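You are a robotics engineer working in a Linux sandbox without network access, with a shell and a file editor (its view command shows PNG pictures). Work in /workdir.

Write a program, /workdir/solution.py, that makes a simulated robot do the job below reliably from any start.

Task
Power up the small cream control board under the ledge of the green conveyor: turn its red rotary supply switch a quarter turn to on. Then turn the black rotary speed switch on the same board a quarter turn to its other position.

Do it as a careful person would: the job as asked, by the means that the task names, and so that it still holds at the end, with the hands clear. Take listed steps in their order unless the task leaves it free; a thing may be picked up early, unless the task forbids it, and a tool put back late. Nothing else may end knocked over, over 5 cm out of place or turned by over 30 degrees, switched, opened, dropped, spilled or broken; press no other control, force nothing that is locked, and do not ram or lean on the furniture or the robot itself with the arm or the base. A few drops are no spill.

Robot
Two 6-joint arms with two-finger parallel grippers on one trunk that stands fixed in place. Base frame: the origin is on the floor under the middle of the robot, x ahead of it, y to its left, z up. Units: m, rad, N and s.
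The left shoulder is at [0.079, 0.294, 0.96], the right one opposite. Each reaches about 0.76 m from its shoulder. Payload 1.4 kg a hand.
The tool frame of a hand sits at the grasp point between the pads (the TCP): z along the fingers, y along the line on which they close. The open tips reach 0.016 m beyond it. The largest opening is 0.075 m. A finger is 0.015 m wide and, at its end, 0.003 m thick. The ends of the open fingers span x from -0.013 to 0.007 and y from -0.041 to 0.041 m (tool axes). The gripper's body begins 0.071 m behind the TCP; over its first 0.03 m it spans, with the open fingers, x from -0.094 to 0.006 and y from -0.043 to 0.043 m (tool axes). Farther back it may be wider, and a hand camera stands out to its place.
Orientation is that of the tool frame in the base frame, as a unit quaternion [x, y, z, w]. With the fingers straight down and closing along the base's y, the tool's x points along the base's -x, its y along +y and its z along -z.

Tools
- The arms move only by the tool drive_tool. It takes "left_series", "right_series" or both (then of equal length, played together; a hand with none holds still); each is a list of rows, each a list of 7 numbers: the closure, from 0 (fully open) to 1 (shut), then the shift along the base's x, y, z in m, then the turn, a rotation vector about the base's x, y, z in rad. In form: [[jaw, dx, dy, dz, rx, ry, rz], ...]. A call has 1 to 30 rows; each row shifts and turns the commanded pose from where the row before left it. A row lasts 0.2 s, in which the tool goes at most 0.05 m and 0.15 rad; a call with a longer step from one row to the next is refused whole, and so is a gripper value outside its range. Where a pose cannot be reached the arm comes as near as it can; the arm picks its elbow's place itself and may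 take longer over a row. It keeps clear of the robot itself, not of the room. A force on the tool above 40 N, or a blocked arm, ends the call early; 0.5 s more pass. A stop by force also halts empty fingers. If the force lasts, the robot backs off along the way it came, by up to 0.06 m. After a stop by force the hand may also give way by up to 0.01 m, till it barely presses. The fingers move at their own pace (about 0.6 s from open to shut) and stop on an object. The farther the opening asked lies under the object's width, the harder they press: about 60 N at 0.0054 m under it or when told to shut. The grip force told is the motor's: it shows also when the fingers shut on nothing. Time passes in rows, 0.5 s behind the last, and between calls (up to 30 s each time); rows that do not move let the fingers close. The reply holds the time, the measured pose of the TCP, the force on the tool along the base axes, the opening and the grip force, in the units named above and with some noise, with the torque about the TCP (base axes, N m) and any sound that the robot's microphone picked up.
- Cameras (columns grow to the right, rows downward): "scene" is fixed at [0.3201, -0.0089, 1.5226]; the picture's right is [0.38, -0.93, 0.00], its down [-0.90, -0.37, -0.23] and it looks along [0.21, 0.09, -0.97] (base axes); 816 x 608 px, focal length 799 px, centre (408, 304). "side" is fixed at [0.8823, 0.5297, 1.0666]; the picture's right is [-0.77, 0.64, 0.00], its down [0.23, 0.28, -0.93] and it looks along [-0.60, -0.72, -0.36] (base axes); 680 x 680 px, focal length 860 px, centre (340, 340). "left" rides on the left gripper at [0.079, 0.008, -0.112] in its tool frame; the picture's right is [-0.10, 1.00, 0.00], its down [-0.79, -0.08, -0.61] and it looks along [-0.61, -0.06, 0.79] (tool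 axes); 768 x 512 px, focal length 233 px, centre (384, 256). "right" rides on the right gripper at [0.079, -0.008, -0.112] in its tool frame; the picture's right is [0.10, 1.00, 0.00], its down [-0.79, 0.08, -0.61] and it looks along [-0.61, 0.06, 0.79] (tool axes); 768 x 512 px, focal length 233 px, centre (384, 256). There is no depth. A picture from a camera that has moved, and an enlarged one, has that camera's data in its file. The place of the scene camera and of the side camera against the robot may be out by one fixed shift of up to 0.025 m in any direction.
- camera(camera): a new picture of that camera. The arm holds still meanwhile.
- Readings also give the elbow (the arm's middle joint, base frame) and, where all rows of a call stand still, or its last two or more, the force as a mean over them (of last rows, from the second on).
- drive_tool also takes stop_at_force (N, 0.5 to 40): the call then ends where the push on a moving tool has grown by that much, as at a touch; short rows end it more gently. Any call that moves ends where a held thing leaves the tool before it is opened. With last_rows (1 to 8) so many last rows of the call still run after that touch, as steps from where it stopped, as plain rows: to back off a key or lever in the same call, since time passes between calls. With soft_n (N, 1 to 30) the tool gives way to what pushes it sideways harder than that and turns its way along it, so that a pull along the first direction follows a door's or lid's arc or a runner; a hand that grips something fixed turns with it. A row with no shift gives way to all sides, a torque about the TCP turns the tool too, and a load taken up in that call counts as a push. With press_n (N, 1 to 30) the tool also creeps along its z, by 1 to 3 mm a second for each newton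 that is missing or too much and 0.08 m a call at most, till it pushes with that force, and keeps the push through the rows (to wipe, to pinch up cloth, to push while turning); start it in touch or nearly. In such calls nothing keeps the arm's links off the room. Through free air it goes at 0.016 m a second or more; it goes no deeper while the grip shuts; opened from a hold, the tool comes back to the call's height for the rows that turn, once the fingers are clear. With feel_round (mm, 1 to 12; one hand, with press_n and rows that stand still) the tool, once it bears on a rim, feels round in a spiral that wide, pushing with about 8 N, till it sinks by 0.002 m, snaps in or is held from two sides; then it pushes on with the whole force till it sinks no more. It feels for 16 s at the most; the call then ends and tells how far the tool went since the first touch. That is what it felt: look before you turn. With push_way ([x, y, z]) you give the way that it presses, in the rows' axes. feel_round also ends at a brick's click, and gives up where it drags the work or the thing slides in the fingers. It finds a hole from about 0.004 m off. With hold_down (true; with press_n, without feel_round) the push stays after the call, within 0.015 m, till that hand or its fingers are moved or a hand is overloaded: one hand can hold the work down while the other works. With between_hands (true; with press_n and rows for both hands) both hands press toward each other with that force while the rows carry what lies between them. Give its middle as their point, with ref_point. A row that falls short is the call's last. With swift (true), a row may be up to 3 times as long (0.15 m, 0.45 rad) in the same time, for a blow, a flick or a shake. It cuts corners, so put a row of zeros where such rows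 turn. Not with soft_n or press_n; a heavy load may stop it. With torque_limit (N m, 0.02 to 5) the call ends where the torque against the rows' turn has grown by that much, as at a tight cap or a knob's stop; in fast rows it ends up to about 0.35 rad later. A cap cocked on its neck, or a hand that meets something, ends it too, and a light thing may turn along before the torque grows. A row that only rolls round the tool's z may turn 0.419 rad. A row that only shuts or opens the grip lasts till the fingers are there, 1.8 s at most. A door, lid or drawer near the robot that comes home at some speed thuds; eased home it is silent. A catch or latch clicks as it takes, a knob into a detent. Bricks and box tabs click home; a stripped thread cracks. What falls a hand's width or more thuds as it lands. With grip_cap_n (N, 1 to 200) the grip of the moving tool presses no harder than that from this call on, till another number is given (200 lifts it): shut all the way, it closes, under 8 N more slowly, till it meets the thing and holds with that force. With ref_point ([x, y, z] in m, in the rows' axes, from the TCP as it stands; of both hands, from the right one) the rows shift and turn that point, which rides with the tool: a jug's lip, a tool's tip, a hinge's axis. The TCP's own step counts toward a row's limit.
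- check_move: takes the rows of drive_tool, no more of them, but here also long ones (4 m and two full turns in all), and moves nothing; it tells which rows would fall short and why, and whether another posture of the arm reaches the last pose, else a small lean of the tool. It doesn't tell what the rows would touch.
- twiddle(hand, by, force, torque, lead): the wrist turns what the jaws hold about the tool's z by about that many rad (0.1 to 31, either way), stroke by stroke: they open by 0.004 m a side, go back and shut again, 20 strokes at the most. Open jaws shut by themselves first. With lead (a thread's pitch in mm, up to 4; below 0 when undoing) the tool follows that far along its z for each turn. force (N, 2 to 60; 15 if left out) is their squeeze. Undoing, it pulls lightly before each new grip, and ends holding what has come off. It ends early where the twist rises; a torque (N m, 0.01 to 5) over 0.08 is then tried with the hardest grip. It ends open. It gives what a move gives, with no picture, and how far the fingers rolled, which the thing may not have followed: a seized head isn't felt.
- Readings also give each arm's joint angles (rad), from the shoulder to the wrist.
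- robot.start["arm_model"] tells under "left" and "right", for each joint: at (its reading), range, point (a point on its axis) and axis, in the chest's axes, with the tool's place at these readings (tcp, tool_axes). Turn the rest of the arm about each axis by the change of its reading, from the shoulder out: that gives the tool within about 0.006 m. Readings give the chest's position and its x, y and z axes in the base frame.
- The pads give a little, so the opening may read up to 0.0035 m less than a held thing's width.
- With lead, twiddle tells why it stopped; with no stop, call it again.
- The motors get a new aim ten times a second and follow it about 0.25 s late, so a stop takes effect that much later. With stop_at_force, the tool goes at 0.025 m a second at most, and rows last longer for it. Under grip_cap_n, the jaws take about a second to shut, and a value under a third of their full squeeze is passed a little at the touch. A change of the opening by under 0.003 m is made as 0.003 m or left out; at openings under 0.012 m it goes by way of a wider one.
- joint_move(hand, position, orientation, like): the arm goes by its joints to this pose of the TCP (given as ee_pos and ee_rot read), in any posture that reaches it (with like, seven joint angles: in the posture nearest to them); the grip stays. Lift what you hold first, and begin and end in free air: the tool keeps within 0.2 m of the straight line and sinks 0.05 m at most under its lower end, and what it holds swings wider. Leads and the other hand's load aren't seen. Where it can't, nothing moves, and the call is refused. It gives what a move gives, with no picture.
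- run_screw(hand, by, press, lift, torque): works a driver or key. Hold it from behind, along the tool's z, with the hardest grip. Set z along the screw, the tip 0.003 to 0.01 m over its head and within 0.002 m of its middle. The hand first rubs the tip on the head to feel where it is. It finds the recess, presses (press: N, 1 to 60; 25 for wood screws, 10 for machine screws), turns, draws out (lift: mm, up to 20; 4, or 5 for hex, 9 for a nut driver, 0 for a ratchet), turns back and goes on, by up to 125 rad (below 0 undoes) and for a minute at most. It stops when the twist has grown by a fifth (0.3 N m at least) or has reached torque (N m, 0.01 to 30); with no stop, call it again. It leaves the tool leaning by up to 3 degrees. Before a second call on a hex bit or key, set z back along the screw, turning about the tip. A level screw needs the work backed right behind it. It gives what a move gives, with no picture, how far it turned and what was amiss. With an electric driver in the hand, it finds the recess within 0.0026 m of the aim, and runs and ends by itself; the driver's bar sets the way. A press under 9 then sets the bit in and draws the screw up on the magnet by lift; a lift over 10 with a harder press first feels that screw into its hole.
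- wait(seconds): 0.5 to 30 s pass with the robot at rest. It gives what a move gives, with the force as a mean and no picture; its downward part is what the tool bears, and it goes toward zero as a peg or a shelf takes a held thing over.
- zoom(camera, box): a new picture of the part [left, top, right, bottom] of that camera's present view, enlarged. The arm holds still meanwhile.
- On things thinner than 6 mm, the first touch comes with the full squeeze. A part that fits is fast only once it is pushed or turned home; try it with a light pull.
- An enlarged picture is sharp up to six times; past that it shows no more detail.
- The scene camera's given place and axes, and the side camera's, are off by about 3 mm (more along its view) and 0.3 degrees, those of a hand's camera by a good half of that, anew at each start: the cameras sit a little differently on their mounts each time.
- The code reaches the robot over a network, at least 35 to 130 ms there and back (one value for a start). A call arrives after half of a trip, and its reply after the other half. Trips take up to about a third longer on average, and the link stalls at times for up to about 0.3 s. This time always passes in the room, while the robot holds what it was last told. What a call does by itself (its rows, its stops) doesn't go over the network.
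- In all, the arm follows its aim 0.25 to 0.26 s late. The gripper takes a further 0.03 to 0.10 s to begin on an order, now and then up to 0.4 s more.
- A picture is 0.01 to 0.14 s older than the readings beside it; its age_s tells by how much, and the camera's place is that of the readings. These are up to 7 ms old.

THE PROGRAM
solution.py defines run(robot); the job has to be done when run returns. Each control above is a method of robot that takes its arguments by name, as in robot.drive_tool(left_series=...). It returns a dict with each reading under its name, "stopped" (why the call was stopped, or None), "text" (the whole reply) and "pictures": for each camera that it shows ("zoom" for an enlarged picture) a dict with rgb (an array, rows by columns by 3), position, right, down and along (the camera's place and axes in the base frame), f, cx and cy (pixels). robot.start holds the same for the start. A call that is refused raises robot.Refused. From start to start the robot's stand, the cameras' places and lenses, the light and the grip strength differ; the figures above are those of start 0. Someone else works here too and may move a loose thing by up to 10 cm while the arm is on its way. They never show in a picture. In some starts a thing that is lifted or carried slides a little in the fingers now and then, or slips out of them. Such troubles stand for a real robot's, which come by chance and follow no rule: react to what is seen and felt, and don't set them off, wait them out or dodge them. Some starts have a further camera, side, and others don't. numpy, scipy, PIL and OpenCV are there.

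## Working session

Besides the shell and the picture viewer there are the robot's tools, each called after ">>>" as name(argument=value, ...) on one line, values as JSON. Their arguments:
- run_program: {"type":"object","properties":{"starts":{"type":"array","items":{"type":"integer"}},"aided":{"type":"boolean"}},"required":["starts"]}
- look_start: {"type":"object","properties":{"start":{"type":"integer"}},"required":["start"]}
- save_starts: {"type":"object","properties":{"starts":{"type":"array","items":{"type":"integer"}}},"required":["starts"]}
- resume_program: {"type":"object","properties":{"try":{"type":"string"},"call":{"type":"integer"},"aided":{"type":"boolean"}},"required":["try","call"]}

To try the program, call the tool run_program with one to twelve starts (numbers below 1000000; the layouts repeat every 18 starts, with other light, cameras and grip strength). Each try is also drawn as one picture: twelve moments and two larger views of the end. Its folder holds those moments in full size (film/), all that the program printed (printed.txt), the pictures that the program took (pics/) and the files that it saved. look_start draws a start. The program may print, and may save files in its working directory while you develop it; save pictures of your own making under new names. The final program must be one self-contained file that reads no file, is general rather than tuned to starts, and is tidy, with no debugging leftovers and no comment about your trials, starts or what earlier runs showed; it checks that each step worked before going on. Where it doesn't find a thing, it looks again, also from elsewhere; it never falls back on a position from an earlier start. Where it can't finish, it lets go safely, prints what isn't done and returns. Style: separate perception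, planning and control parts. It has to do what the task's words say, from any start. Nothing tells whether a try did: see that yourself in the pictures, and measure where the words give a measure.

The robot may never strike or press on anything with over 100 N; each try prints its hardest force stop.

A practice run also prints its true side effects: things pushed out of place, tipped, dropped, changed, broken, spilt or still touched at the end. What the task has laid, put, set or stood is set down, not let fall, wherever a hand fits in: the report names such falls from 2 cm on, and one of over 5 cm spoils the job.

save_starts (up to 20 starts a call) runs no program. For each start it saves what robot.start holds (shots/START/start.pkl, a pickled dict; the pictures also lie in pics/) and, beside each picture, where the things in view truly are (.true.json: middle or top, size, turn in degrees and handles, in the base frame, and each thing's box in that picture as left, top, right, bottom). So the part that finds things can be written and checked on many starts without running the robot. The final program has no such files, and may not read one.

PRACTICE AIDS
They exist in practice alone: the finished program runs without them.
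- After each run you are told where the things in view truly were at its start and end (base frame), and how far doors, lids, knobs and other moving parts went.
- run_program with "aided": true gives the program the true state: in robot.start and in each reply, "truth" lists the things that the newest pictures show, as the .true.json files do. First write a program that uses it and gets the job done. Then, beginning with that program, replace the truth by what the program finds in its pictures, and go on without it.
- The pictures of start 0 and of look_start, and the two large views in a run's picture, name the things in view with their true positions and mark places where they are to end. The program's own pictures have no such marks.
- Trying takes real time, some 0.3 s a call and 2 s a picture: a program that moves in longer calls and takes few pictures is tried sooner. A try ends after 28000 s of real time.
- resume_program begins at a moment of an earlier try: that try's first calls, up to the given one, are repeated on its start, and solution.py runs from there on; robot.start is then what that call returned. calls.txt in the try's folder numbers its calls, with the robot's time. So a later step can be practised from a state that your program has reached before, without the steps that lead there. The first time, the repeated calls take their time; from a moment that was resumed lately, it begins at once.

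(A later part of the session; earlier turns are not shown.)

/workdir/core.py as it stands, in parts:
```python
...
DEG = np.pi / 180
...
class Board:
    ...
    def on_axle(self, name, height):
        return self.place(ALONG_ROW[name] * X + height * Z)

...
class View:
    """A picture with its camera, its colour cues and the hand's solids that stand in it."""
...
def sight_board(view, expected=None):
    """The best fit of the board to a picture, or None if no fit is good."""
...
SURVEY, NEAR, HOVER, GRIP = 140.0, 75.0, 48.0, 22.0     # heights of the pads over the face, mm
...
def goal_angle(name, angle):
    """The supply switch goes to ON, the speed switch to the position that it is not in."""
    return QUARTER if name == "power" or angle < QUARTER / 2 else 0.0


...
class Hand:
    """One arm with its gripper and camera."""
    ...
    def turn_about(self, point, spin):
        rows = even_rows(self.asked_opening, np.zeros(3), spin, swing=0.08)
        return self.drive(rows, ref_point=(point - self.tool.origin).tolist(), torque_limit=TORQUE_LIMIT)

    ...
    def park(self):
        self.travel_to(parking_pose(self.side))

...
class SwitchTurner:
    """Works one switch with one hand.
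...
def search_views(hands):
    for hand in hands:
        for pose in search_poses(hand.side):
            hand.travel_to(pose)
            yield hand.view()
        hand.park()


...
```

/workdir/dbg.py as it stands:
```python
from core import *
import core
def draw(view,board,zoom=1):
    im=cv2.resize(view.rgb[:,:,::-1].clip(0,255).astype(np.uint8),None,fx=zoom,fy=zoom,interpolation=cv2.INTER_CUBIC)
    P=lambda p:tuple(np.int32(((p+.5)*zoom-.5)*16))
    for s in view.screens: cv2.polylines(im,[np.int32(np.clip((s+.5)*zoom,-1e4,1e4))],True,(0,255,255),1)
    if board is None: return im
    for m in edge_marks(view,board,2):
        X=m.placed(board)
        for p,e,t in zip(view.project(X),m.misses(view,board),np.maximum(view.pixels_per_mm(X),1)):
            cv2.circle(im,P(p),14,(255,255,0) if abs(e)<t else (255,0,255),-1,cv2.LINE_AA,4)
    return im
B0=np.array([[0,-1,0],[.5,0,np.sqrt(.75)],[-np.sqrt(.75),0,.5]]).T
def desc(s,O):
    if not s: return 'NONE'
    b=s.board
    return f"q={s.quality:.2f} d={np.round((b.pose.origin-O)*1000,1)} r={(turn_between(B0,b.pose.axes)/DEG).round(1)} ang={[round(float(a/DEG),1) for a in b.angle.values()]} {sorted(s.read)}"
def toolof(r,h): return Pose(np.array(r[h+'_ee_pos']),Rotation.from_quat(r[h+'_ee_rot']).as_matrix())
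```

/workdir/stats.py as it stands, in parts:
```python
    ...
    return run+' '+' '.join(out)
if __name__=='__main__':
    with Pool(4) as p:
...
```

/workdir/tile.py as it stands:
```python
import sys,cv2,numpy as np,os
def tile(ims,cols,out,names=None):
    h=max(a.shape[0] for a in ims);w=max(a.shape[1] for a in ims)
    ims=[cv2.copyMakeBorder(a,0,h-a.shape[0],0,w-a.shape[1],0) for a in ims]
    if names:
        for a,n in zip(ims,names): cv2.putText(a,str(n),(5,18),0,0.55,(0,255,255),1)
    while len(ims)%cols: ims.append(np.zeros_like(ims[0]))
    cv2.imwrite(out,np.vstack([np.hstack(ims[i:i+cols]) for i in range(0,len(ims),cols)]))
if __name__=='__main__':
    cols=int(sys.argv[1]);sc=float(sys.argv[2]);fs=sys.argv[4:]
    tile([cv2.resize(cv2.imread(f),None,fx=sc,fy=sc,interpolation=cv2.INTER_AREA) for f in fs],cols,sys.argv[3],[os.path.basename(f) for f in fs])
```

View /workdir/view/a.png

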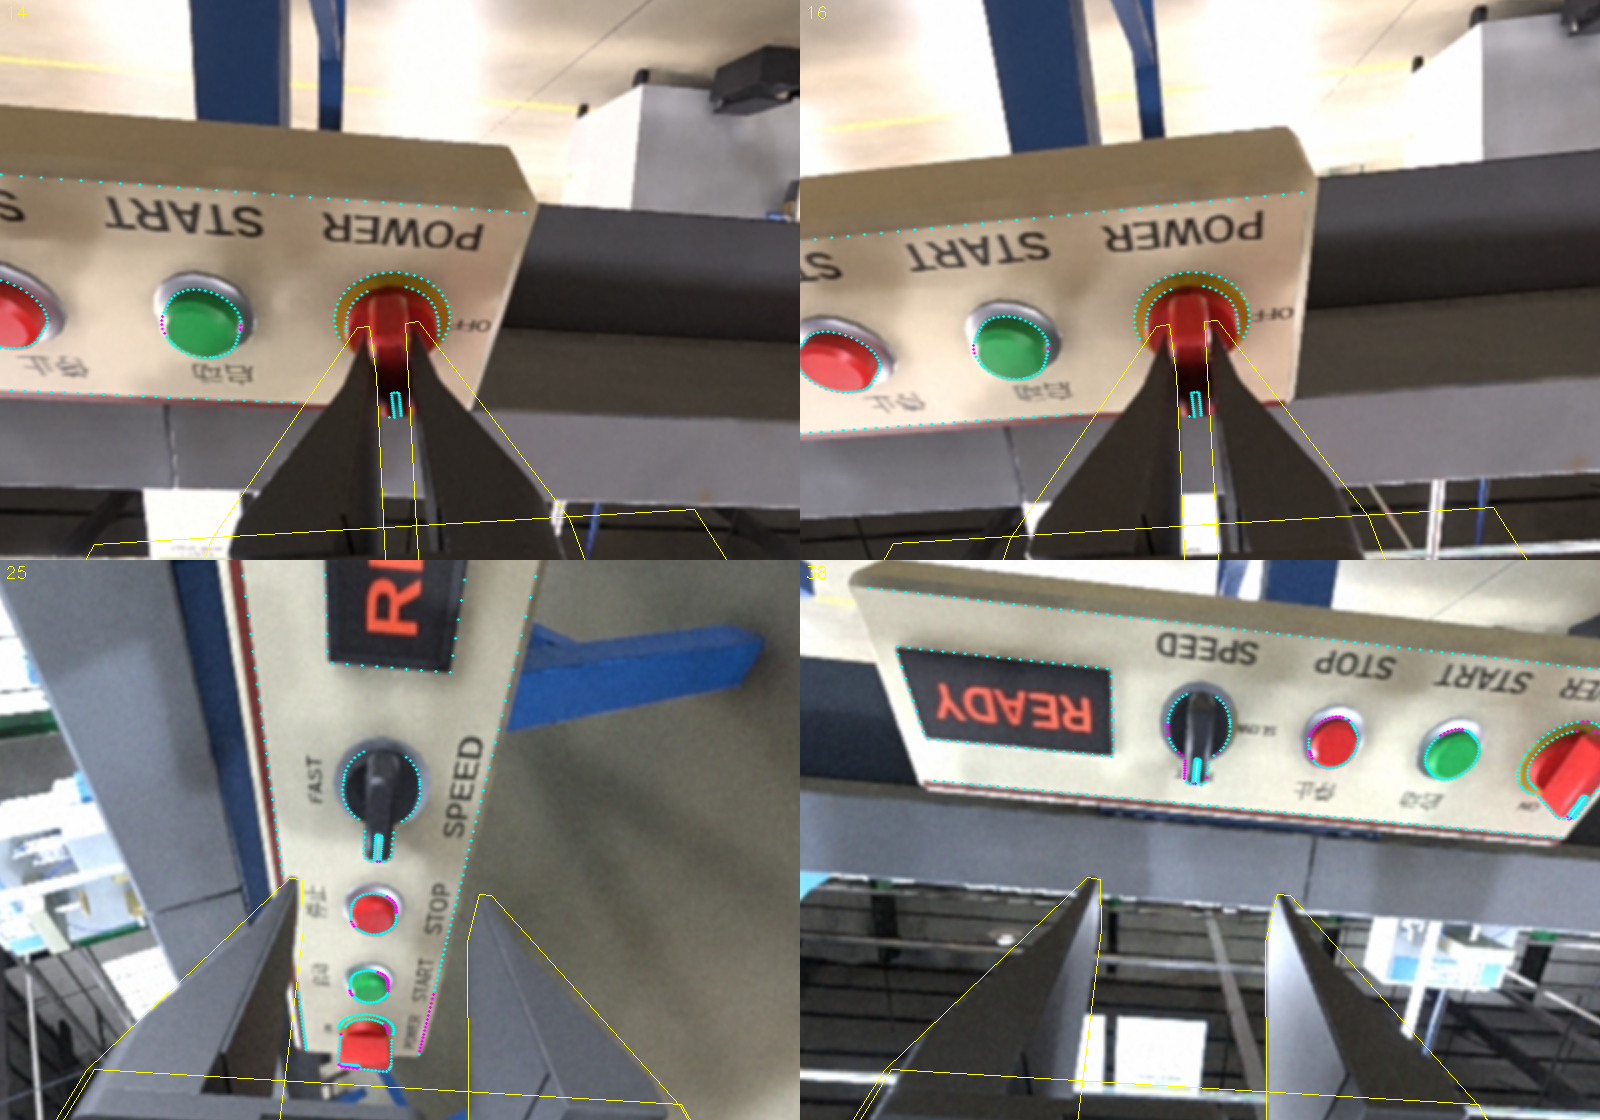

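>>> save_starts(starts=[20,21,22,23,24,25,26,27,28,29,30,31,32,33,34,35,36,37,38,39])

```text
shots/20: start.pkl, pics/000_scene.true.json, pics/000_right.true.json, pics/000_left.true.json, pics/000_side.true.json
shots/21: start.pkl, pics/000_scene.true.json, pics/000_right.true.json, pics/000_left.true.json, pics/000_side.true.json
shots/22: start.pkl, pics/000_scene.true.json, pics/000_right.true.json, pics/000_left.true.json, pics/000_side.true.json
shots/23: start.pkl, pics/000_scene.true.json, pics/000_right.true.json, pics/000_left.true.json, pics/000_side.true.json
shots/24: start.pkl, pics/000_scene.true.json, pics/000_right.true.json, pics/000_left.true.json, pics/000_side.true.json
shots/25: start.pkl, pics/000_scene.true.json, pics/000_right.true.json, pics/000_left.true.json, pics/000_side.true.json
shots/26: start.pkl, pics/000_scene.true.json, pics/000_right.true.json, pics/000_left.true.json, pics/000_side.true.json
shots/27: start.pkl, pics/000_scene.true.json, pics/000_right.true.json, pics/000_left.true.json, pics/000_side.true.json
shots/28: start.pkl, pics/000_scene.true.json, pics/000_right.true.json, pics/000_left.true.json, pics/000_side.true.json
shots/29: start.pkl, pics/000_scene.true.json, pics/000_right.true.json, pics/000_left.true.json, pics/000_side.true.json
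shots/30: start.pkl, pics/000_scene.true.json, pics/000_right.true.json, pics/000_left.true.json, pics/000_side.true.json
shots/31: start.pkl, pics/000_scene.true.json, pics/000_right.true.json, pics/000_left.true.json, pics/000_side.true.json
shots/32: start.pkl, pics/000_scene.true.json, pics/000_right.true.json, pics/000_left.true.json, pics/000_side.true.json
shots/33: start.pkl, pics/000_scene.true.json, pics/000_right.true.json, pics/000_left.true.json, pics/000_side.true.json
shots/34: start.pkl, pics/000_scene.true.json, pics/000_right.true.json, pics/000_left.true.json, pics/000_side.true.json
shots/35: start.pkl, pics/000_scene.true.json, pics/000_right.true.json, pics/000_left.true.json, pics/000_side.true.json
shots/36: start.pkl, pics/000_scene.true.json, pics/000_right.true.json, pics/000_left.true.json, pics/000_side.true.json
shots/37: start.pkl, pics/000_scene.true.json, pics/000_right.true.json, pics/000_left.true.json, pics/000_side.true.json
shots/38: start.pkl, pics/000_scene.true.json, pics/000_right.true.json, pics/000_left.true.json, pics/000_side.true.json
shots/39: start.pkl, pics/000_scene.true.json, pics/000_right.true.json, pics/000_left.true.json, pics/000_side.true.json
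```

>>> save_starts(starts=[40,41,42,43,44,45,46,47,48,49,50,51,52,53,54,55,56,57,58,59])

```text
shots/40: start.pkl, pics/000_scene.true.json, pics/000_right.true.json, pics/000_left.true.json, pics/000_side.true.json
shots/41: start.pkl, pics/000_scene.true.json, pics/000_right.true.json, pics/000_left.true.json, pics/000_side.true.json
shots/42: start.pkl, pics/000_scene.true.json, pics/000_right.true.json, pics/000_left.true.json, pics/000_side.true.json
shots/43: start.pkl, pics/000_scene.true.json, pics/000_right.true.json, pics/000_left.true.json, pics/000_side.true.json
shots/44: start.pkl, pics/000_scene.true.json, pics/000_right.true.json, pics/000_left.true.json, pics/000_side.true.json
shots/45: start.pkl, pics/000_scene.true.json, pics/000_right.true.json, pics/000_left.true.json, pics/000_side.true.json
shots/46: start.pkl, pics/000_scene.true.json, pics/000_right.true.json, pics/000_left.true.json, pics/000_side.true.json
shots/47: start.pkl, pics/000_scene.true.json, pics/000_right.true.json, pics/000_left.true.json, pics/000_side.true.json
shots/48: start.pkl, pics/000_scene.true.json, pics/000_right.true.json, pics/000_left.true.json, pics/000_side.true.json
shots/49: start.pkl, pics/000_scene.true.json, pics/000_right.true.json, pics/000_left.true.json, pics/000_side.true.json
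shots/50: start.pkl, pics/000_scene.true.json, pics/000_right.true.json, pics/000_left.true.json, pics/000_side.true.json
shots/51: start.pkl, pics/000_scene.true.json, pics/000_right.true.json, pics/000_left.true.json, pics/000_side.true.json
shots/52: start.pkl, pics/000_scene.true.json, pics/000_right.true.json, pics/000_left.true.json, pics/000_side.true.json
shots/53: start.pkl, pics/000_scene.true.json, pics/000_right.true.json, pics/000_left.true.json, pics/000_side.true.json
shots/54: start.pkl, pics/000_scene.true.json, pics/000_right.true.json, pics/000_left.true.json, pics/000_side.true.json
shots/55: start.pkl, pics/000_scene.true.json, pics/000_right.true.json, pics/000_left.true.json, pics/000_side.true.json
shots/56: start.pkl, pics/000_scene.true.json, pics/000_right.true.json, pics/000_left.true.json, pics/000_side.true.json
shots/57: start.pkl, pics/000_scene.true.json, pics/000_right.true.json, pics/000_left.true.json, pics/000_side.true.json
shots/58: start.pkl, pics/000_scene.true.json, pics/000_right.true.json, pics/000_left.true.json, pics/000_side.true.json
shots/59: start.pkl, pics/000_scene.true.json, pics/000_right.true.json, pics/000_left.true.json, pics/000_side.true.json
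```

```bash
cd /workdir && cat t2.py && cat > stress.py <<'E'

# ---- development only: exercise fallback paths ----
_fixed = fixed_views
_first = [True]
def fixed_views(robot):
    if _first[0]:
        _first[0] = False
        return iter(())
    return _fixed(robot)
_twist = SwitchTurner.twist
_halves = set()
def _half_twist(self):
    if self.name in _halves:
        return _twist(self)
    _halves.add(self.name)
    self.goal = goal_angle(self.name, self.angle)
    self.hand.turn_about(self.board.on_axle(self.name, GRIP), -(40 if self.name == 'power' else 62) * DEG * self.board.normal)
SwitchTurner.twist = _half_twist
_once = run
def run(robot):
    _once(robot)
E
cat core.py stress.py devtail.py > solution.py && python3 -c "import ast;ast.parse(open('solution.py').read())"
```

```text
import pickle,json,time,sys
from dbg import *
from tile import tile
for i in range(18):
    s=pickle.load(open(f'shots/{i}/start.pkl','rb'))
    O=np.array(json.load(open(f'shots/{i}/pics/000_scene.true.json'))['things'][0]['pivot'])
    for c in('scene','side'):
        t=time.time();print(i,c,desc(sight_board(View(s['pictures'][c])),O),round(time.time()-t,2))
L=pickle.load(open('runs/002_start8/log.pkl','rb'));O=np.array([.728,.104,.697]);ims=[]
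for k,r in L:
    if 'left_ee_pos' in r: last=r
    if k.startswith('cam'):
        h=k.split()[1];v=View(r['pictures'][h],hand_solids(toolof(last,h),.075))
        s=sight_board(v,Board(Pose(O+[.01,.015,-.015],B0)));print(k,desc(s,O),'|',desc(sight_board(v),O))
        if '0.06' in k: ims.append(draw(v,s and s.board))
tile(ims,2,'view/a.png')
```

```bash
cd /workdir && cat > t5.py <<'E'
import pickle,json,time,sys
from dbg import *
from multiprocessing import Pool
def one(i):
    s=pickle.load(open(f'shots/{i}/start.pkl','rb'))
    th=json.load(open(f'shots/{i}/pics/000_scene.true.json'))['things']
    O=np.array(th[0]['pivot'])
    return f"{i} {O} "+' | '.join(c+' '+desc(sight_board(View(s['pictures'][c])),O) for c in ('scene','side') if c in s['pictures'])
if __name__=='__main__':
    with Pool(4) as p:
        for l in p.map(one,range(20,60)): print(l.replace("'power', 'speed'","ps"))
E
python3 t5.py
```

```text
20 [0.728 0.104 0.697] scene q=0.91 d=[13.1 -6.8 12.2] r=[-0.8 -0.   0. ] ang=[-2.7, 1.6] [ps] | side q=0.94 d=[13.9 -0.3 12.8] r=[-0.1 -0.6  0.1] ang=[1.1, 1.2] [ps]
21 [0.678 0.104 0.697] scene q=0.92 d=[  2.1 -15.    8.7] r=[-0.5  0.  -0.1] ang=[-0.1, -0.4] [ps] | side q=0.97 d=[ 1.  -9.2  7.1] r=[-0.   0.2 -0. ] ang=[-0.8, -0.7] [ps]
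22 [0.728 0.154 0.697] scene q=0.94 d=[-11.8   4.4  11.6] r=[0.2 0.1 0.1] ang=[-1.6, -2.6] [ps] | side NONE
23 [0.728 0.104 0.697] scene q=0.94 d=[ 6.6 11.3  7.9] r=[-0.  -0.  -0.1] ang=[0.5, -0.1] [ps] | side q=0.98 d=[ 3.2 10.   5.9] r=[ 0.3  0.  -0. ] ang=[-0.6, -0.0] [ps]
24 [0.678 0.104 0.697] scene q=0.93 d=[ 6.9 -8.   3.4] r=[ 0.4  0.1 -0. ] ang=[-1.6, -0.1] [ps] | side NONE
25 [0.728 0.154 0.697] scene q=0.89 d=[-21.4   6.3  16.6] r=[0.1 0.  0.2] ang=[0.0, -0.6] [ps] | side q=0.87 d=[-13.9  11.4   5.2] r=[ 0.6 -0.1 -0.2] ang=[-0.6, 0.2] ['speed']
26 [0.728 0.104 0.697] scene q=0.93 d=[11.7 -1.2  5. ] r=[-0.3  0.1 -0.2] ang=[1.2, 0.6] [ps] | side q=0.84 d=[10.9 10.6  4.5] r=[ 0.7  0.2 -0.2] ang=[-0.5, -17.4] ['power']
27 [0.678 0.104 0.697] scene q=0.94 d=[11.2  1.3 13.5] r=[ 0.  -0.2 -0.1] ang=[0.2, 1.1] [ps] | side NONE
28 [0.728 0.154 0.697] scene q=0.90 d=[ 8.5 -1.9  8.8] r=[ 0.3 -0.1 -0. ] ang=[1.8, 2.8] [ps] | side NONE
29 [0.728 0.104 0.697] scene q=0.95 d=[-5.6 13.6  4.6] r=[ 0.   0.1 -0. ] ang=[-0.2, 0.7] [ps] | side q=0.83 d=[-2.5  3.7  6. ] r=[-0.4 -0.1 -0.1] ang=[0.1, 0.1] []
30 [0.728 0.154 0.697] scene q=0.97 d=[-10.7  -5.1  18.4] r=[-0.3 -0.2 -0.4] ang=[-1.6, -0.6] [ps] | side q=0.82 d=[-13.8  -2.7   5.2] r=[-0.1 -0.9  0.1] ang=[-0.6, 0.2] []
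31 [0.728 0.104 0.697] scene q=0.96 d=[ 10.9 -13.5  12.9] r=[-0.4 -0.1  0.2] ang=[0.5, 0.4] [ps] | side q=0.96 d=[10.2 -4.8 12.4] r=[0.1 0.2 0. ] ang=[-1.0, -0.9] [ps]
32 [0.728 0.104 0.697] scene q=0.96 d=[ 11.4 -12.6  10.5] r=[-0.5 -0.1 -0.4] ang=[0.8, 0.6] [ps] | side q=0.88 d=[  9.4 -16.6  -0.7] r=[-0.5 -1.3  0.1] ang=[-0.5, 0.5] []
33 [0.728 0.104 0.697] scene q=0.91 d=[-7.4 -8.3  9.7] r=[ 0.1 -0.1 -0.2] ang=[-2.7, 0.6] [ps] | side NONE
34 [0.728 0.104 0.697] scene q=0.94 d=[-8.9 13.  16.7] r=[ 0.2 -0.3  0. ] ang=[0.4, 0.4] [ps] | side q=0.97 d=[-16.7   2.6  12.5] r=[-0.1 -0.  -0.2] ang=[-0.8, -1.0] [ps]
35 [0.728 0.104 0.697] scene q=0.96 d=[  9.  -16.5  17.5] r=[-0.1 -0.2 -0.1] ang=[-2.4, 0.3] [ps] | side NONE
36 [0.678 0.104 0.697] scene q=0.88 d=[-14.3  -1.9  11.1] r=[-0.2 -0.5  0.1] ang=[-1.2, 4.2] [ps] | side NONE
37 [0.728 0.154 0.697] scene q=0.93 d=[-6.5 -8.1 11. ] r=[ 0.2 -0.   0.1] ang=[-1.5, -0.8] [ps] | side q=0.96 d=[ -7.9 -12.3  13.3] r=[ 0.  -0.5  0.1] ang=[0.6, 0.6] [ps]
38 [0.728 0.104 0.697] scene q=0.91 d=[ 6.3 -2.2  6.5] r=[-0.3 -0.2 -0.3] ang=[-0.4, 2.2] [ps] | side NONE
39 [0.678 0.104 0.697] scene q=0.93 d=[-15.2   6.6  13.3] r=[ 0.1 -0.3  0. ] ang=[-0.0, -0.1] [ps] | side q=0.83 d=[-16.7   9.1  10.7] r=[ 0.5 -0.4 -0.1] ang=[-0.1, -19.5] [ps]
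40 [0.728 0.154 0.697] scene q=0.96 d=[  4.7 -13.9   8.4] r=[-0.2  0.1 -0. ] ang=[-0.8, -0.6] [ps] | side q=0.94 d=[  5.8 -11.2  10.9] r=[ 0.1 -0.1 -0. ] ang=[-1.3, -0.7] [ps]
41 [0.728 0.104 0.697] scene q=0.87 d=[-9.2  2.4 11.5] r=[-0.6 -0.3 -0.3] ang=[-3.3, -1.6] [ps] | side NONE
42 [0.678 0.104 0.697] scene q=0.88 d=[14.6 -1.5  9.7] r=[-0.2  0.5 -0.2] ang=[-1.2, -1.2] [ps] | side q=0.98 d=[10.3  1.9  9.4] r=[-0.1 -0.  -0.1] ang=[-0.4, -0.4] [ps]
43 [0.728 0.154 0.697] scene q=0.95 d=[13.9 -0.5 14. ] r=[0.1 0.1 0. ] ang=[-2.9, -3.4] [ps] | side NONE
44 [0.728 0.104 0.697] scene q=0.98 d=[-12.6  -8.6  13.1] r=[-0.   0.6  0.1] ang=[-1.2, -0.6] [ps] | side q=0.83 d=[-13.1  -6.9   8.5] r=[-0.1 -0.6 -0. ] ang=[-0.4, 0.2] []
45 [0.678 0.104 0.697] scene q=0.98 d=[17.6  5.  15.1] r=[-0.3 -0.4 -0.2] ang=[-0.5, 0.0] [ps] | side NONE
46 [0.728 0.154 0.697] scene q=0.94 d=[-14.8   8.3  13.3] r=[ 0.3  0.3 -0.3] ang=[-0.4, -0.4] [ps] | side NONE
47 [0.728 0.104 0.697] scene q=0.90 d=[  0.7 -12.5   8.7] r=[-0.2 -0.4  0.1] ang=[-0.1, -0.4] [ps] | side q=0.98 d=[ -4.  -16.1  10.5] r=[-0.1  0.3 -0.1] ang=[-1.3, -1.0] [ps]
48 [0.728 0.154 0.697] scene q=0.92 d=[13.7 -8.4 14.5] r=[ 0.1 -0.1 -0.3] ang=[-2.1, 0.3] [ps] | side NONE
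49 [0.728 0.104 0.697] scene q=0.98 d=[15.3  1.7 13.6] r=[0.1 0.3 0.2] ang=[-1.1, -0.3] [ps] | side q=0.95 d=[ 8.6 -2.9 15.2] r=[ 0.1 -0.4  0. ] ang=[-0.2, 0.6] [ps]
50 [0.728 0.104 0.697] scene q=0.98 d=[ 0.2 -6.8  9.6] r=[ 0.1 -0.1  0.1] ang=[-0.4, 1.0] [ps] | side q=0.97 d=[  6.  -10.1  11.6] r=[-0.1  0.3 -0.1] ang=[-1.3, -0.3] [ps]
51 [0.728 0.104 0.697] scene q=0.94 d=[13.4  1.6 16.5] r=[-0.1 -0.2 -0.2] ang=[-1.9, 0.6] [ps] | side q=0.98 d=[ 5.3  4.9 13.4] r=[0.1 0.2 0.2] ang=[-1.0, -0.7] [ps]
52 [0.728 0.104 0.697] scene q=0.98 d=[13.8  2.2 14. ] r=[0.  0.  0.2] ang=[-1.1, -0.5] [ps] | side NONE
53 [0.728 0.104 0.697] scene q=0.98 d=[ 9.2 12.2  2.6] r=[ 0.  -0.  -0.4] ang=[-0.8, 0.0] [ps] | side NONE
54 [0.678 0.104 0.697] scene q=0.95 d=[-7.4  5.8 13.3] r=[-0.4 -0.1 -0. ] ang=[0.4, 0.5] [ps] | side NONE
55 [0.728 0.154 0.697] scene q=0.97 d=[-3.1 13.  14.4] r=[-0.1  0.1  0.2] ang=[-1.2, -0.3] [ps] | side q=0.82 d=[-1.5 23.5  6.7] r=[ 0.8  0.2 -0.3] ang=[-0.4, -18.6] ['power']
56 [0.728 0.104 0.697] scene q=0.89 d=[-7.5  7.1  8.3] r=[-0.1 -0.4  0.4] ang=[-1.4, -1.7] [ps] | side NONE
57 [0.678 0.104 0.697] scene q=0.89 d=[11.6 -6.4 11.1] r=[-0.6  0.2 -0.3] ang=[-1.8, -1.7] [ps] | side q=0.95 d=[11.3  2.6  7.9] r=[-0.   0.2  0. ] ang=[-1.0, -0.7] [ps]
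58 [0.728 0.154 0.697] scene q=1.00 d=[14.1  7.2 14.8] r=[0.  0.2 0.1] ang=[-2.2, -2.1] [ps] | side q=0.91 d=[13.5  2.9 15.4] r=[ 0.2 -0.1  0.1] ang=[-1.1, -0.0] [ps]
59 [0.728 0.104 0.697] scene q=0.89 d=[-15.6  -7.4  11.8] r=[-0.2  0.   0.1] ang=[-4.0, -1.5] [ps] | side NONE
```

>>> run_program(starts=[21,22])

```text
start 21: the program ran to its end; ended at 96 s after 70 calls; force stops 0; side effects: none; picture: runs/007_start21/film.png
truly, at the start (base frame, m): right conveyor power switch middle [0.666, 0.104, 0.704], turned to 0.0 degrees (shut 0.0, open 90.0); right conveyor speed switch middle [0.666, -0.088, 0.704], turned to 0.0 degrees (shut 0.0, open 90.0); right conveyor stop button middle [0.672, -0.02, 0.7], slid to -0.0 (shut 0.0, open 0.004); right conveyor start button middle [0.672, 0.042, 0.7], slid to -0.0 (shut 0.0, open 0.004)
truly, at the end (base frame, m): right conveyor power switch middle [0.666, 0.104, 0.704], turned to 90.0 degrees (shut 0.0, open 90.0); right conveyor speed switch middle [0.666, -0.088, 0.704], turned to 89.9 degrees (shut 0.0, open 90.0)
truly, parts that move: right conveyor power switch turns from 0 (shut) to 90 (open) degrees: 0 at the start, 0 to 90 on the way, 90 at the end; right conveyor speed switch turns from 0 (shut) to 90 (open) degrees: 0 at the start, 0 to 89.9 on the way, 89.9 at the end; right conveyor stop button slides from 0 (shut) to 4 (open) mm: -0 at the start, -0 to -0 on the way, -0 at the end; right conveyor start button slides from 0 (shut) to 4 (open) mm: -0 at the start, -0 to -0 on the way, -0 at the end
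=0.1 stop=None []
   look speed q=0.91 read=['power', 'speed'] knob=61.9 pad=[  6.9   1.7 137.6] tool=90.3 tilt=[ 0.1 -1.2] org=[663.7 115.  725.3]
52 t=77.5 right n=6 jaw=0.25 d=[ 54.4   9.  -30.1] w=28.5 F=[-0.2, -0.2, -2.0] T=[0.08, -0.03, 0.01] w=0.0555 g=0.2 stop=None []
   look speed q=0.86 read=['power', 'speed'] knob=61.0 pad=[-11.5  14.2  82.8] tool=63.3 tilt=[1.1 1.2] org=[666.2 108.2 722.5]
54 t=78.8 right n=3 jaw=0.25 d=[ 24.7  -8.9 -29. ] w=2.1 F=[-4.0, -1.5, 3.5] T=[0.08, -0.06, -0.04] w=0.0555 g=0.1 stop=None []
   look speed q=0.86 read=['power', 'speed'] knob=61.3 pad=[-2.9  2.2 47.4] tool=61.9 tilt=[-0.2 -0.2] org=[665.4 105.2 721.4]
56 t=80.0 right n=2 jaw=0.25 d=[-1.4 -2.9 -1.9] w=0.3 F=[-1.8, -0.6, 2.1] T=[0.0, -0.03, -0.04] w=0.0555 g=0.1 stop=None []
   look speed q=0.87 read=['power', 'speed'] knob=60.9 pad=[-0.8  0.6 46.4] tool=61.8 tilt=[-0.6 -0.3] org=[665.6 104.9 721.7]
58 t=82.1 right n=6 jaw=0.25 d=[ 21.4   0.7 -11.8] w=0.7 F=[-3.6, -1.0, 2.9] T=[0.04, -0.01, -0.09] w=0.0555 g=0.1 stop=None []
   look speed q=0.85 read=['power', 'speed'] knob=61.7 pad=[-1.8 -1.7 23.4] tool=61.6 tilt=[0.2 0.1] org=[665.2 102.7 720.8]
60 t=84.5 right n=4 jaw=1.00 d=[0. 0. 0.] w=0.0 F=[-3.9, -1.3, 2.8] T=[-0.03, -0.23, -0.08] w=0.0108 g=55.1 stop=None []
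61 t=86.0 right n=5 jaw=1.00 d=[0. 0. 0.] w=18.3 F=[-5.1, -1.9, 3.2] T=[0.1, -0.2, 0.41] w=0.0108 g=54.8 stop=None []
   look speed q=0.90 read=['power'] knob=77.5 pad=[-2.5 -1.4 22.5] tool=78.6 tilt=[ 0.5 -0.1] org=[665.  102.5 720.7]
63 t=87.7 right n=4 jaw=1.00 d=[0. 0. 0.] w=11.4 F=[-5.8, -0.7, 4.0] T=[0.04, 0.16, 0.44] w=0.0108 g=55.1 stop=None ['heard: click']
   look speed q=0.93 read=['power', 'speed'] knob=88.5 pad=[-2.9 -0.7 22.6] tool=90.0 tilt=[ 0.6 -0.4] org=[664.6 102.4 720.2]
65 t=89.8 right n=4 jaw=0.25 d=[0. 0. 0.] w=0.0 F=[-1.7, 0.7, 1.7] T=[-0.08, 0.03, -0.05] w=0.0557 g=0.0 stop=None []
66 t=91.6 right n=6 jaw=0.25 d=[-46.2  -3.4  24.2] w=0.0 F=[1.1, 0.0, -2.6] T=[-0.05, 0.04, 0.07] w=0.0557 g=0.2 stop=None []
67 t=93.0 right n=4 jaw=0.25 d=[-55.2  -1.5  45.8] w=1.0 F=[4.9, 1.7, -5.9] T=[-0.03, 0.13, 0.05] w=0.0557 g=0.1 stop=None []
   look speed q=0.88 read=['power', 'speed'] knob=89.5 pad=[ 11.   -1.3 137.3] tool=90.0 tilt=[ 0.2 -0.1] org=[663.4 114.9 726.3]
69 t=96.4 right n=13 jaw=0.25 d=[-223.  -172.6  192.7] w=73.3 F=[-4.4, 0.4, -1.4] T=[-0.05, -0.03, -0.01] w=0.0557 g=0.0 stop=None []
Done: the supply switch is on and the speed switch is in its other position.
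cpu 7.4

start 22: the program ran to its end; ended at 96 s after 72 calls; force stops 0; side effects: none; picture: runs/007_start22/film.png
truly, at the start (base frame, m): right conveyor power switch middle [0.716, 0.154, 0.704], turned to 0.0 degrees (shut 0.0, open 90.0); right conveyor speed switch middle [0.716, -0.038, 0.704], turned to 0.0 degrees (shut 0.0, open 90.0)
truly, at the end (base frame, m): right conveyor power switch middle [0.716, 0.154, 0.704], turned to 90.0 degrees (shut 0.0, open 90.0); right conveyor speed switch middle [0.716, -0.038, 0.704], turned to 89.7 degrees (shut 0.0, open 90.0)
truly, parts that move: right conveyor power switch turns from 0 (shut) to 90 (open) degrees: 0 at the start, 0 to 90 on the way, 90 at the end; right conveyor speed switch turns from 0 (shut) to 90 (open) degrees: 0 at the start, 0 to 89.7 on the way, 89.7 at the end; right conveyor start button slides from 0 (shut) to 4 (open) mm: -0 at the start, -0 to -0 on the way, -0 at the end; right conveyor stop button slides from 0 (shut) to 4 (open) mm: -0 at the start, -0 to -0 on the way, -0 at the end
=0.1 stop=None []
53 t=74.3 right n=6 jaw=0.25 d=[-49.4  -1.9  24.3] w=0.0 F=[5.3, 2.4, -5.0] T=[-0.04, 0.09, 0.09] w=0.0563 g=0.1 stop=None []
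54 t=76.1 right n=6 jaw=0.25 d=[-55.    2.1  44.9] w=29.6 F=[2.7, 0.7, -3.2] T=[-0.07, 0.05, 0.03] w=0.0563 g=0.1 stop=None []
   look speed q=0.90 read=['power', 'speed'] knob=59.3 pad=[  6.1   1.3 137.7] tool=90.0 tilt=[ 1.4 -0.7] org=[714.  164.2 714.8]
56 t=78.1 right n=6 jaw=0.25 d=[ 55.2   5.4 -29.3] w=30.7 F=[-4.6, -1.6, 3.0] T=[0.06, -0.07, -0.03] w=0.0563 g=0.0 stop=None []
   look speed q=0.92 read=['power', 'speed'] knob=59.3 pad=[-10.3  18.3  84.1] tool=60.8 tilt=[0.6 0.9] org=[717.  157.7 714.1]
58 t=79.5 right n=3 jaw=0.25 d=[ 24.4 -10.1 -32.2] w=1.8 F=[-5.3, -3.3, 3.0] T=[0.08, -0.04, -0.04] w=0.0563 g=0.0 stop=None []
   look speed q=0.91 read=['power', 'speed'] knob=58.9 pad=[ 0.5  2.2 46.7] tool=59.8 tilt=[-0.1  0. ] org=[714.7 157.6 711.9]
60 t=81.5 right n=6 jaw=0.25 d=[ 21.1   1.  -13. ] w=0.4 F=[-6.8, -3.8, 3.7] T=[0.08, -0.03, -0.05] w=0.0563 g=0.1 stop=None []
   look speed q=0.91 read=['speed'] knob=59.6 pad=[-1.6  1.5 21.9] tool=59.1 tilt=[0.2 0.1] org=[714.6 156.4 710.9]
62 t=83.5 right n=4 jaw=1.00 d=[0. 0. 0.] w=0.0 F=[-3.6, -0.4, 0.8] T=[-0.04, -0.44, -0.22] w=0.0109 g=49.9 stop=None []
63 t=85.3 right n=6 jaw=1.00 d=[0. 0. 0.] w=21.0 F=[0.4, 1.5, 1.0] T=[-0.01, 0.22, 0.4] w=0.0109 g=49.8 stop=None []
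   look speed q=0.93 read=['power', 'speed'] knob=78.1 pad=[-1.3  2.7 21.8] tool=78.4 tilt=[-0.  -0.4] org=[714.3 156.6 709.5]
65 t=87.0 right n=4 jaw=1.00 d=[0. 0. 0.] w=11.6 F=[0.9, 2.4, -0.3] T=[-0.23, 0.28, 0.01] w=0.0109 g=50.0 stop=None ['heard: click']
   look speed q=0.96 read=['power', 'speed'] knob=89.7 pad=[-0.8  2.8 21.8] tool=89.8 tilt=[ 0.2 -0.4] org=[713.8 156.7 709.1]
67 t=88.8 right n=4 jaw=0.25 d=[0. 0. 0.] w=0.0 F=[2.2, 1.6, 0.0] T=[-0.07, 0.04, -0.07] w=0.0556 g=0.2 stop=None []
68 t=90.5 right n=6 jaw=0.25 d=[-47.6  -1.2  24.2] w=0.0 F=[5.1, 1.4, -4.7] T=[-0.01, 0.05, 0.11] w=0.0556 g=0.1 stop=None []
69 t=91.9 right n=4 jaw=0.25 d=[-54.3   3.1  46. ] w=1.5 F=[3.8, 2.5, -3.4] T=[-0.03, 0.09, 0.06] w=0.0556 g=0.2 stop=None []
   look speed q=0.89 read=['power', 'speed'] knob=89.6 pad=[  7.2  -3.9 136.3] tool=89.8 tilt=[ 0.4 -0.3] org=[713.5 164.7 714.8]
71 t=95.7 right n=15 jaw=0.25 d=[-270.1 -231.6  192.9] w=74.1 F=[-2.1, 0.9, -0.7] T=[-0.03, -0.02, -0.06] w=0.0556 g=0.0 stop=None []
Done: the supply switch is on and the speed switch is in its other position.
cpu 6.2
```

```bash
cd /workdir && ls runs && head -24 runs/007_start21/printed.txt | cut -c1-170; echo; head -12 runs/007_start22/printed.txt | cut -c1-170; echo; head -12 runs/007_start22/calls.txt; grep -n "SURVEY, NEAR" core.py; grep -n "body = block" core.py; tail -5 solution.py
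```

```text
002_start8
003_start1
004_start0
004_start15
004_start2
004_start3
004_start4
004_start7
007_start21
007_start22
1 t=2.0 left n=7 jaw=0.25 d=[  7.7 150.5  -7.4] w=0.4 F=[-0.2, -0.7, -0.7] T=[0.06, 0.03, 0.06] w=0.056 g=0.2 stop=None []
2 t=3.8 right n=6 jaw=0.25 d=[ -39.9 -107.5   37.3] w=0.5 F=[2.1, 1.0, 0.7] T=[-0.05, -0.01, -0.02] w=0.056 g=0.1 stop=None []
3 t=6.4 left n=10 jaw=0.25 d=[ 159.4 -150.9 -128.7] w=55.5 F=[0.5, -0.2, 1.2] T=[-0.01, 0.04, -0.06] w=0.056 g=0.0 stop=None []
5 t=9.2 left n=10 jaw=0.25 d=[-160.9  152.2  123.3] w=56.0 F=[-3.0, -0.1, -2.9] T=[0.02, -0.04, 0.04] w=0.056 g=0.0 stop=None []
6 t=12.4 left n=13 jaw=0.25 d=[ 234.1 -174.5 -197.6] w=70.6 F=[-2.1, 1.1, 3.0] T=[-0.02, 0.08, -0.06] w=0.056 g=0.1 stop=None []
   look power q=0.94 read=['power', 'speed'] knob=-0.7 pad=[  1.    4.6 139.8] tool=89.9 tilt=[-1.3  0.6] org=[679.   95.9 695.3]
8 t=16.2 left n=15 jaw=0.25 d=[ 56.1  -4.5 -32.5] w=90.6 F=[-4.5, 1.2, 2.6] T=[0.02, -0.08, 0.02] w=0.056 g=0.0 stop=None []
   look power q=0.98 read=['power'] knob=-0.5 pad=[10.7 -1.4 76.3] tool=-0.3 tilt=[-0.3 -0.5] org=[681.8 105.7 700.6]
10 t=17.6 left n=3 jaw=0.25 d=[ 25.1  10.7 -13.2] w=0.7 F=[-1.8, 0.8, 0.4] T=[-0.05, -0.05, 0.08] w=0.056 g=0.0 stop=None []
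   look power q=0.99 read=['power'] knob=-0.3 pad=[-0.6  0.9 47.9] tool=-1.3 tilt=[-0.2 -0.1] org=[682.  105.5 701.2]
12 t=19.8 left n=7 jaw=0.25 d=[ 22.2  -0.7 -13.3] w=0.7 F=[-5.9, 1.2, 3.1] T=[-0.05, -0.06, 0.06] w=0.056 g=0.1 stop=None []
   look power q=0.98 read=['power'] knob=0.3 pad=[ 0.2 -0.4 22.1] tool=-0.8 tilt=[ 0.  -0.1] org=[682.2 105.5 700.8]
14 t=22.0 left n=4 jaw=1.00 d=[0. 0. 0.] w=0.0 F=[-3.1, 0.9, 2.4] T=[0.09, -0.35, -0.12] w=0.0108 g=54.9 stop=None []
15 t=24.6 left n=10 jaw=1.00 d=[0. 0. 0.] w=40.0 F=[-2.6, -0.5, 2.8] T=[-0.17, -0.35, -0.13] w=0.0108 g=55.2 stop=None []
16 t=26.3 left n=4 jaw=0.25 d=[0. 0. 0.] w=0.0 F=[-2.1, 0.7, 1.8] T=[-0.03, 0.02, 0.01] w=0.0559 g=0.0 stop=None []
17 t=28.1 left n=6 jaw=0.25 d=[-47.1  -0.1  26. ] w=0.0 F=[2.9, -1.4, -3.9] T=[0.05, 0.05, -0.07] w=0.0559 g=0.1 stop=None []
18 t=30.5 left n=9 jaw=0.25 d=[-53.7  -3.3  46.2] w=49.7 F=[4.0, -1.8, -5.5] T=[0.01, 0.1, 0.03] w=0.0559 g=0.1 stop=None []
   look power q=0.95 read=['power', 'speed'] knob=40.2 pad=[ -7.1   5.6 140.4] tool=89.3 tilt=[1.2 0.6] org=[679.7  95.3 696.9]
20 t=33.1 left n=9 jaw=0.25 d=[ 54.7 -11.9 -35.3] w=49.1 F=[-3.8, 1.1, 3.0] T=[0.01, -0.04, -0.03] w=0.0559 g=0.1 stop=None []
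   look power q=0.94 read=['power'] knob=39.8 pad=[10.9  9.9 80.8] tool=40.4 tilt=[ 0.5 -0.8] org=[681.4 100.9 699.3]
22 t=34.6 left n=3 jaw=0.25 d=[ 23.7   9.9 -25.1] w=1.0 F=[-3.9, 0.8, 3.1] T=[-0.03, -0.04, -0.01] w=0.0559 g=0.1 stop=None []
   look power q=0.95 read=['power'] knob=40.2 pad=[ 1.   0.9 48.7] tool=39.9 tilt=[-0.2  0.1] org=[681.5 101.9 699.4]
24 t=36.9 left n=7 jaw=0.25 d=[ 22.9   0.8 -13.7] w=0.4 F=[-5.1, 1.6, 3.9] T=[-0.01, -0.02, 0.07] w=0.0559 g=0.1 stop=None []
   look power q=0.97 read=['power'] knob=39.4 pad=[ 0.4  0.3 21.6] tool=40.0 tilt=[-0.1  0. ] org=[681.4 102.  699.6]

1 t=1.4 left n=4 jaw=0.25 d=[-15.5  59.9  46.8] w=0.4 F=[0.1, 0.3, -1.6] T=[0.03, -0.02, 0.03] w=0.056 g=0.1 stop=None []
2 t=3.2 right n=6 jaw=0.25 d=[ -46.5 -124.    57.2] w=0.8 F=[4.5, 0.9, 1.6] T=[0.0, -0.04, -0.01] w=0.056 g=0.0 stop=None []
3 t=5.8 left n=10 jaw=0.25 d=[ 160.3 -151.4 -125.8] w=55.8 F=[1.0, 0.0, 3.0] T=[-0.02, 0.06, -0.02] w=0.056 g=0.1 stop=None []
5 t=8.6 left n=10 jaw=0.25 d=[-161.8  151.7  120.4] w=56.3 F=[-4.2, 0.4, -2.2] T=[0.03, -0.05, 0.02] w=0.056 g=0.1 stop=None []
6 t=11.7 left n=13 jaw=0.25 d=[ 280.8 -121.7 -181.5] w=73.4 F=[-3.2, 1.5, 3.2] T=[-0.03, 0.05, -0.04] w=0.056 g=0.0 stop=None []
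   look power q=0.94 read=['power', 'speed'] knob=-0.3 pad=[ -0.4  10.3 138.4] tool=89.7 tilt=[-0.9 -0.8] org=[724.6 150.2 715.5]
8 t=15.6 left n=15 jaw=0.25 d=[ 53.6  -5.2 -34.4] w=90.1 F=[-3.1, 0.6, 3.3] T=[0.03, 0.0, -0.01] w=0.056 g=0.0 stop=None []
   look power q=1.00 read=['power'] knob=-1.0 pad=[ 6.1  3.8 75.4] tool=0.1 tilt=[-0.1  0. ] org=[723.5 152.4 713.1]
10 t=16.8 left n=2 jaw=0.25 d=[ 22.6   5.9 -16.1] w=0.4 F=[-5.4, 1.3, 3.3] T=[-0.01, -0.1, 0.03] w=0.056 g=0.0 stop=None []
   look power q=1.00 read=['power'] knob=-0.6 pad=[-1.5  1.3 48.8] tool=-0.6 tilt=[0.1 0.4] org=[722.9 152.2 712.1]
12 t=19.0 left n=7 jaw=0.25 d=[ 23.2  -1.5 -13.3] w=0.5 F=[-4.5, 0.4, 1.4] T=[-0.05, -0.12, 0.07] w=0.056 g=0.0 stop=None []
   look power q=0.99 read=['power'] knob=-0.1 pad=[ 1.4  2.  19.9] tool=-0.5 tilt=[-0.  -0.6] org=[722.5 152.  711.3]

1 1.4 s drive_tool
2 3.2 s drive_tool
3 5.8 s drive_tool
4 5.8 s camera
5 8.6 s drive_tool
6 11.7 s drive_tool
7 11.8 s camera
8 15.6 s drive_tool
9 15.6 s camera
10 16.8 s drive_tool
11 16.9 s camera
12 19.0 s drive_tool
410:SURVEY, NEAR, HOVER, GRIP = 140.0, 75.0, 48.0, 22.0     # heights of the pads over the face, mm
202:    body = block((-0.094, 0.014), (-0.05, 0.05), (-0.101, -0.064))
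    try:
        _run(_Spy(robot))
    finally:
        print('cpu', round(time.process_time() - t0, 1))
        pickle.dump(_LOG, open('log.pkl', 'wb'))
```

View /workdir/runs/007_start21/film.png

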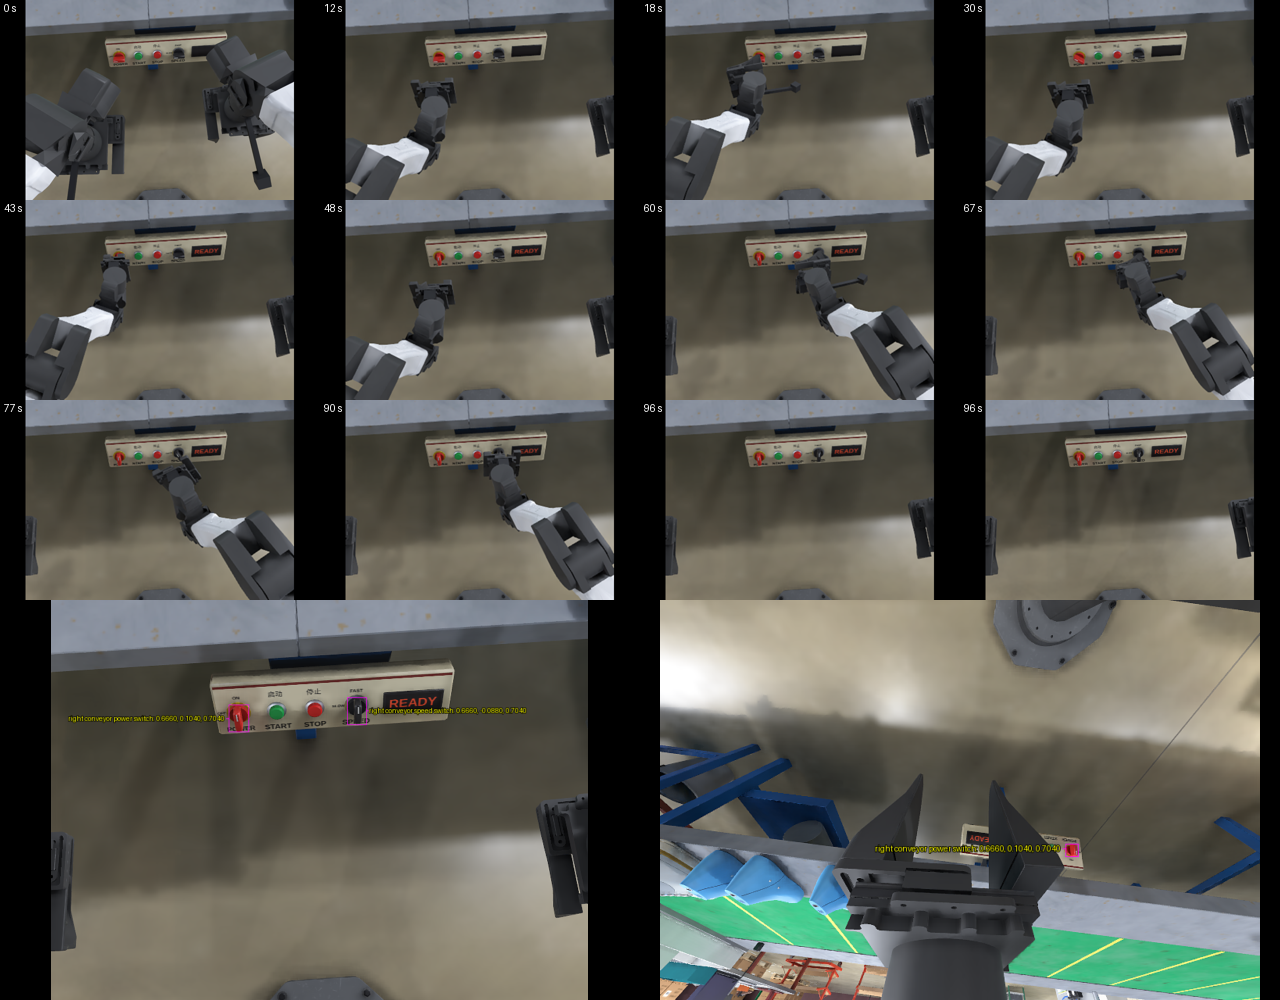

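```bash
cd /workdir && cat > stress2.py <<'E'

# ---- development only: visit every search pose, then do the job twice ----
_once = run
def run(robot):
    hands = [Hand(robot, side) for side in ("left", "right")]
    for hand in hands:
        hand.park()
    for view in search_views(hands):
        s = sight_board(view)
        print('SEARCH', None if not s else (round(s.quality, 2), s.board.pose.origin.round(3)))
    robot.start = {**robot.start, **{k: v for k, v in robot.wait(seconds=0.5).items() if k != 'pictures'}}
    _once(robot)
    robot.start = {**robot.start, **{k: v for k, v in robot.wait(seconds=0.5).items() if k != 'pictures'}}
    _once(robot)
E
cat core.py stress2.py devtail.py > solution.py && python3 - <<'E'
import pickle,cv2,numpy as np
from tile import tile
ids=[22,24,27,28,33,35]
ims=[np.ascontiguousarray(cv2.resize(np.asarray(pickle.load(open(f'shots/{i}/start.pkl','rb'))['pictures']['side']['rgb'],np.uint8)[:,:,::-1],(500,500))) for i in ids]
tile(ims,3,'view/side.png',ids)
E
```

```text
(no output)
```

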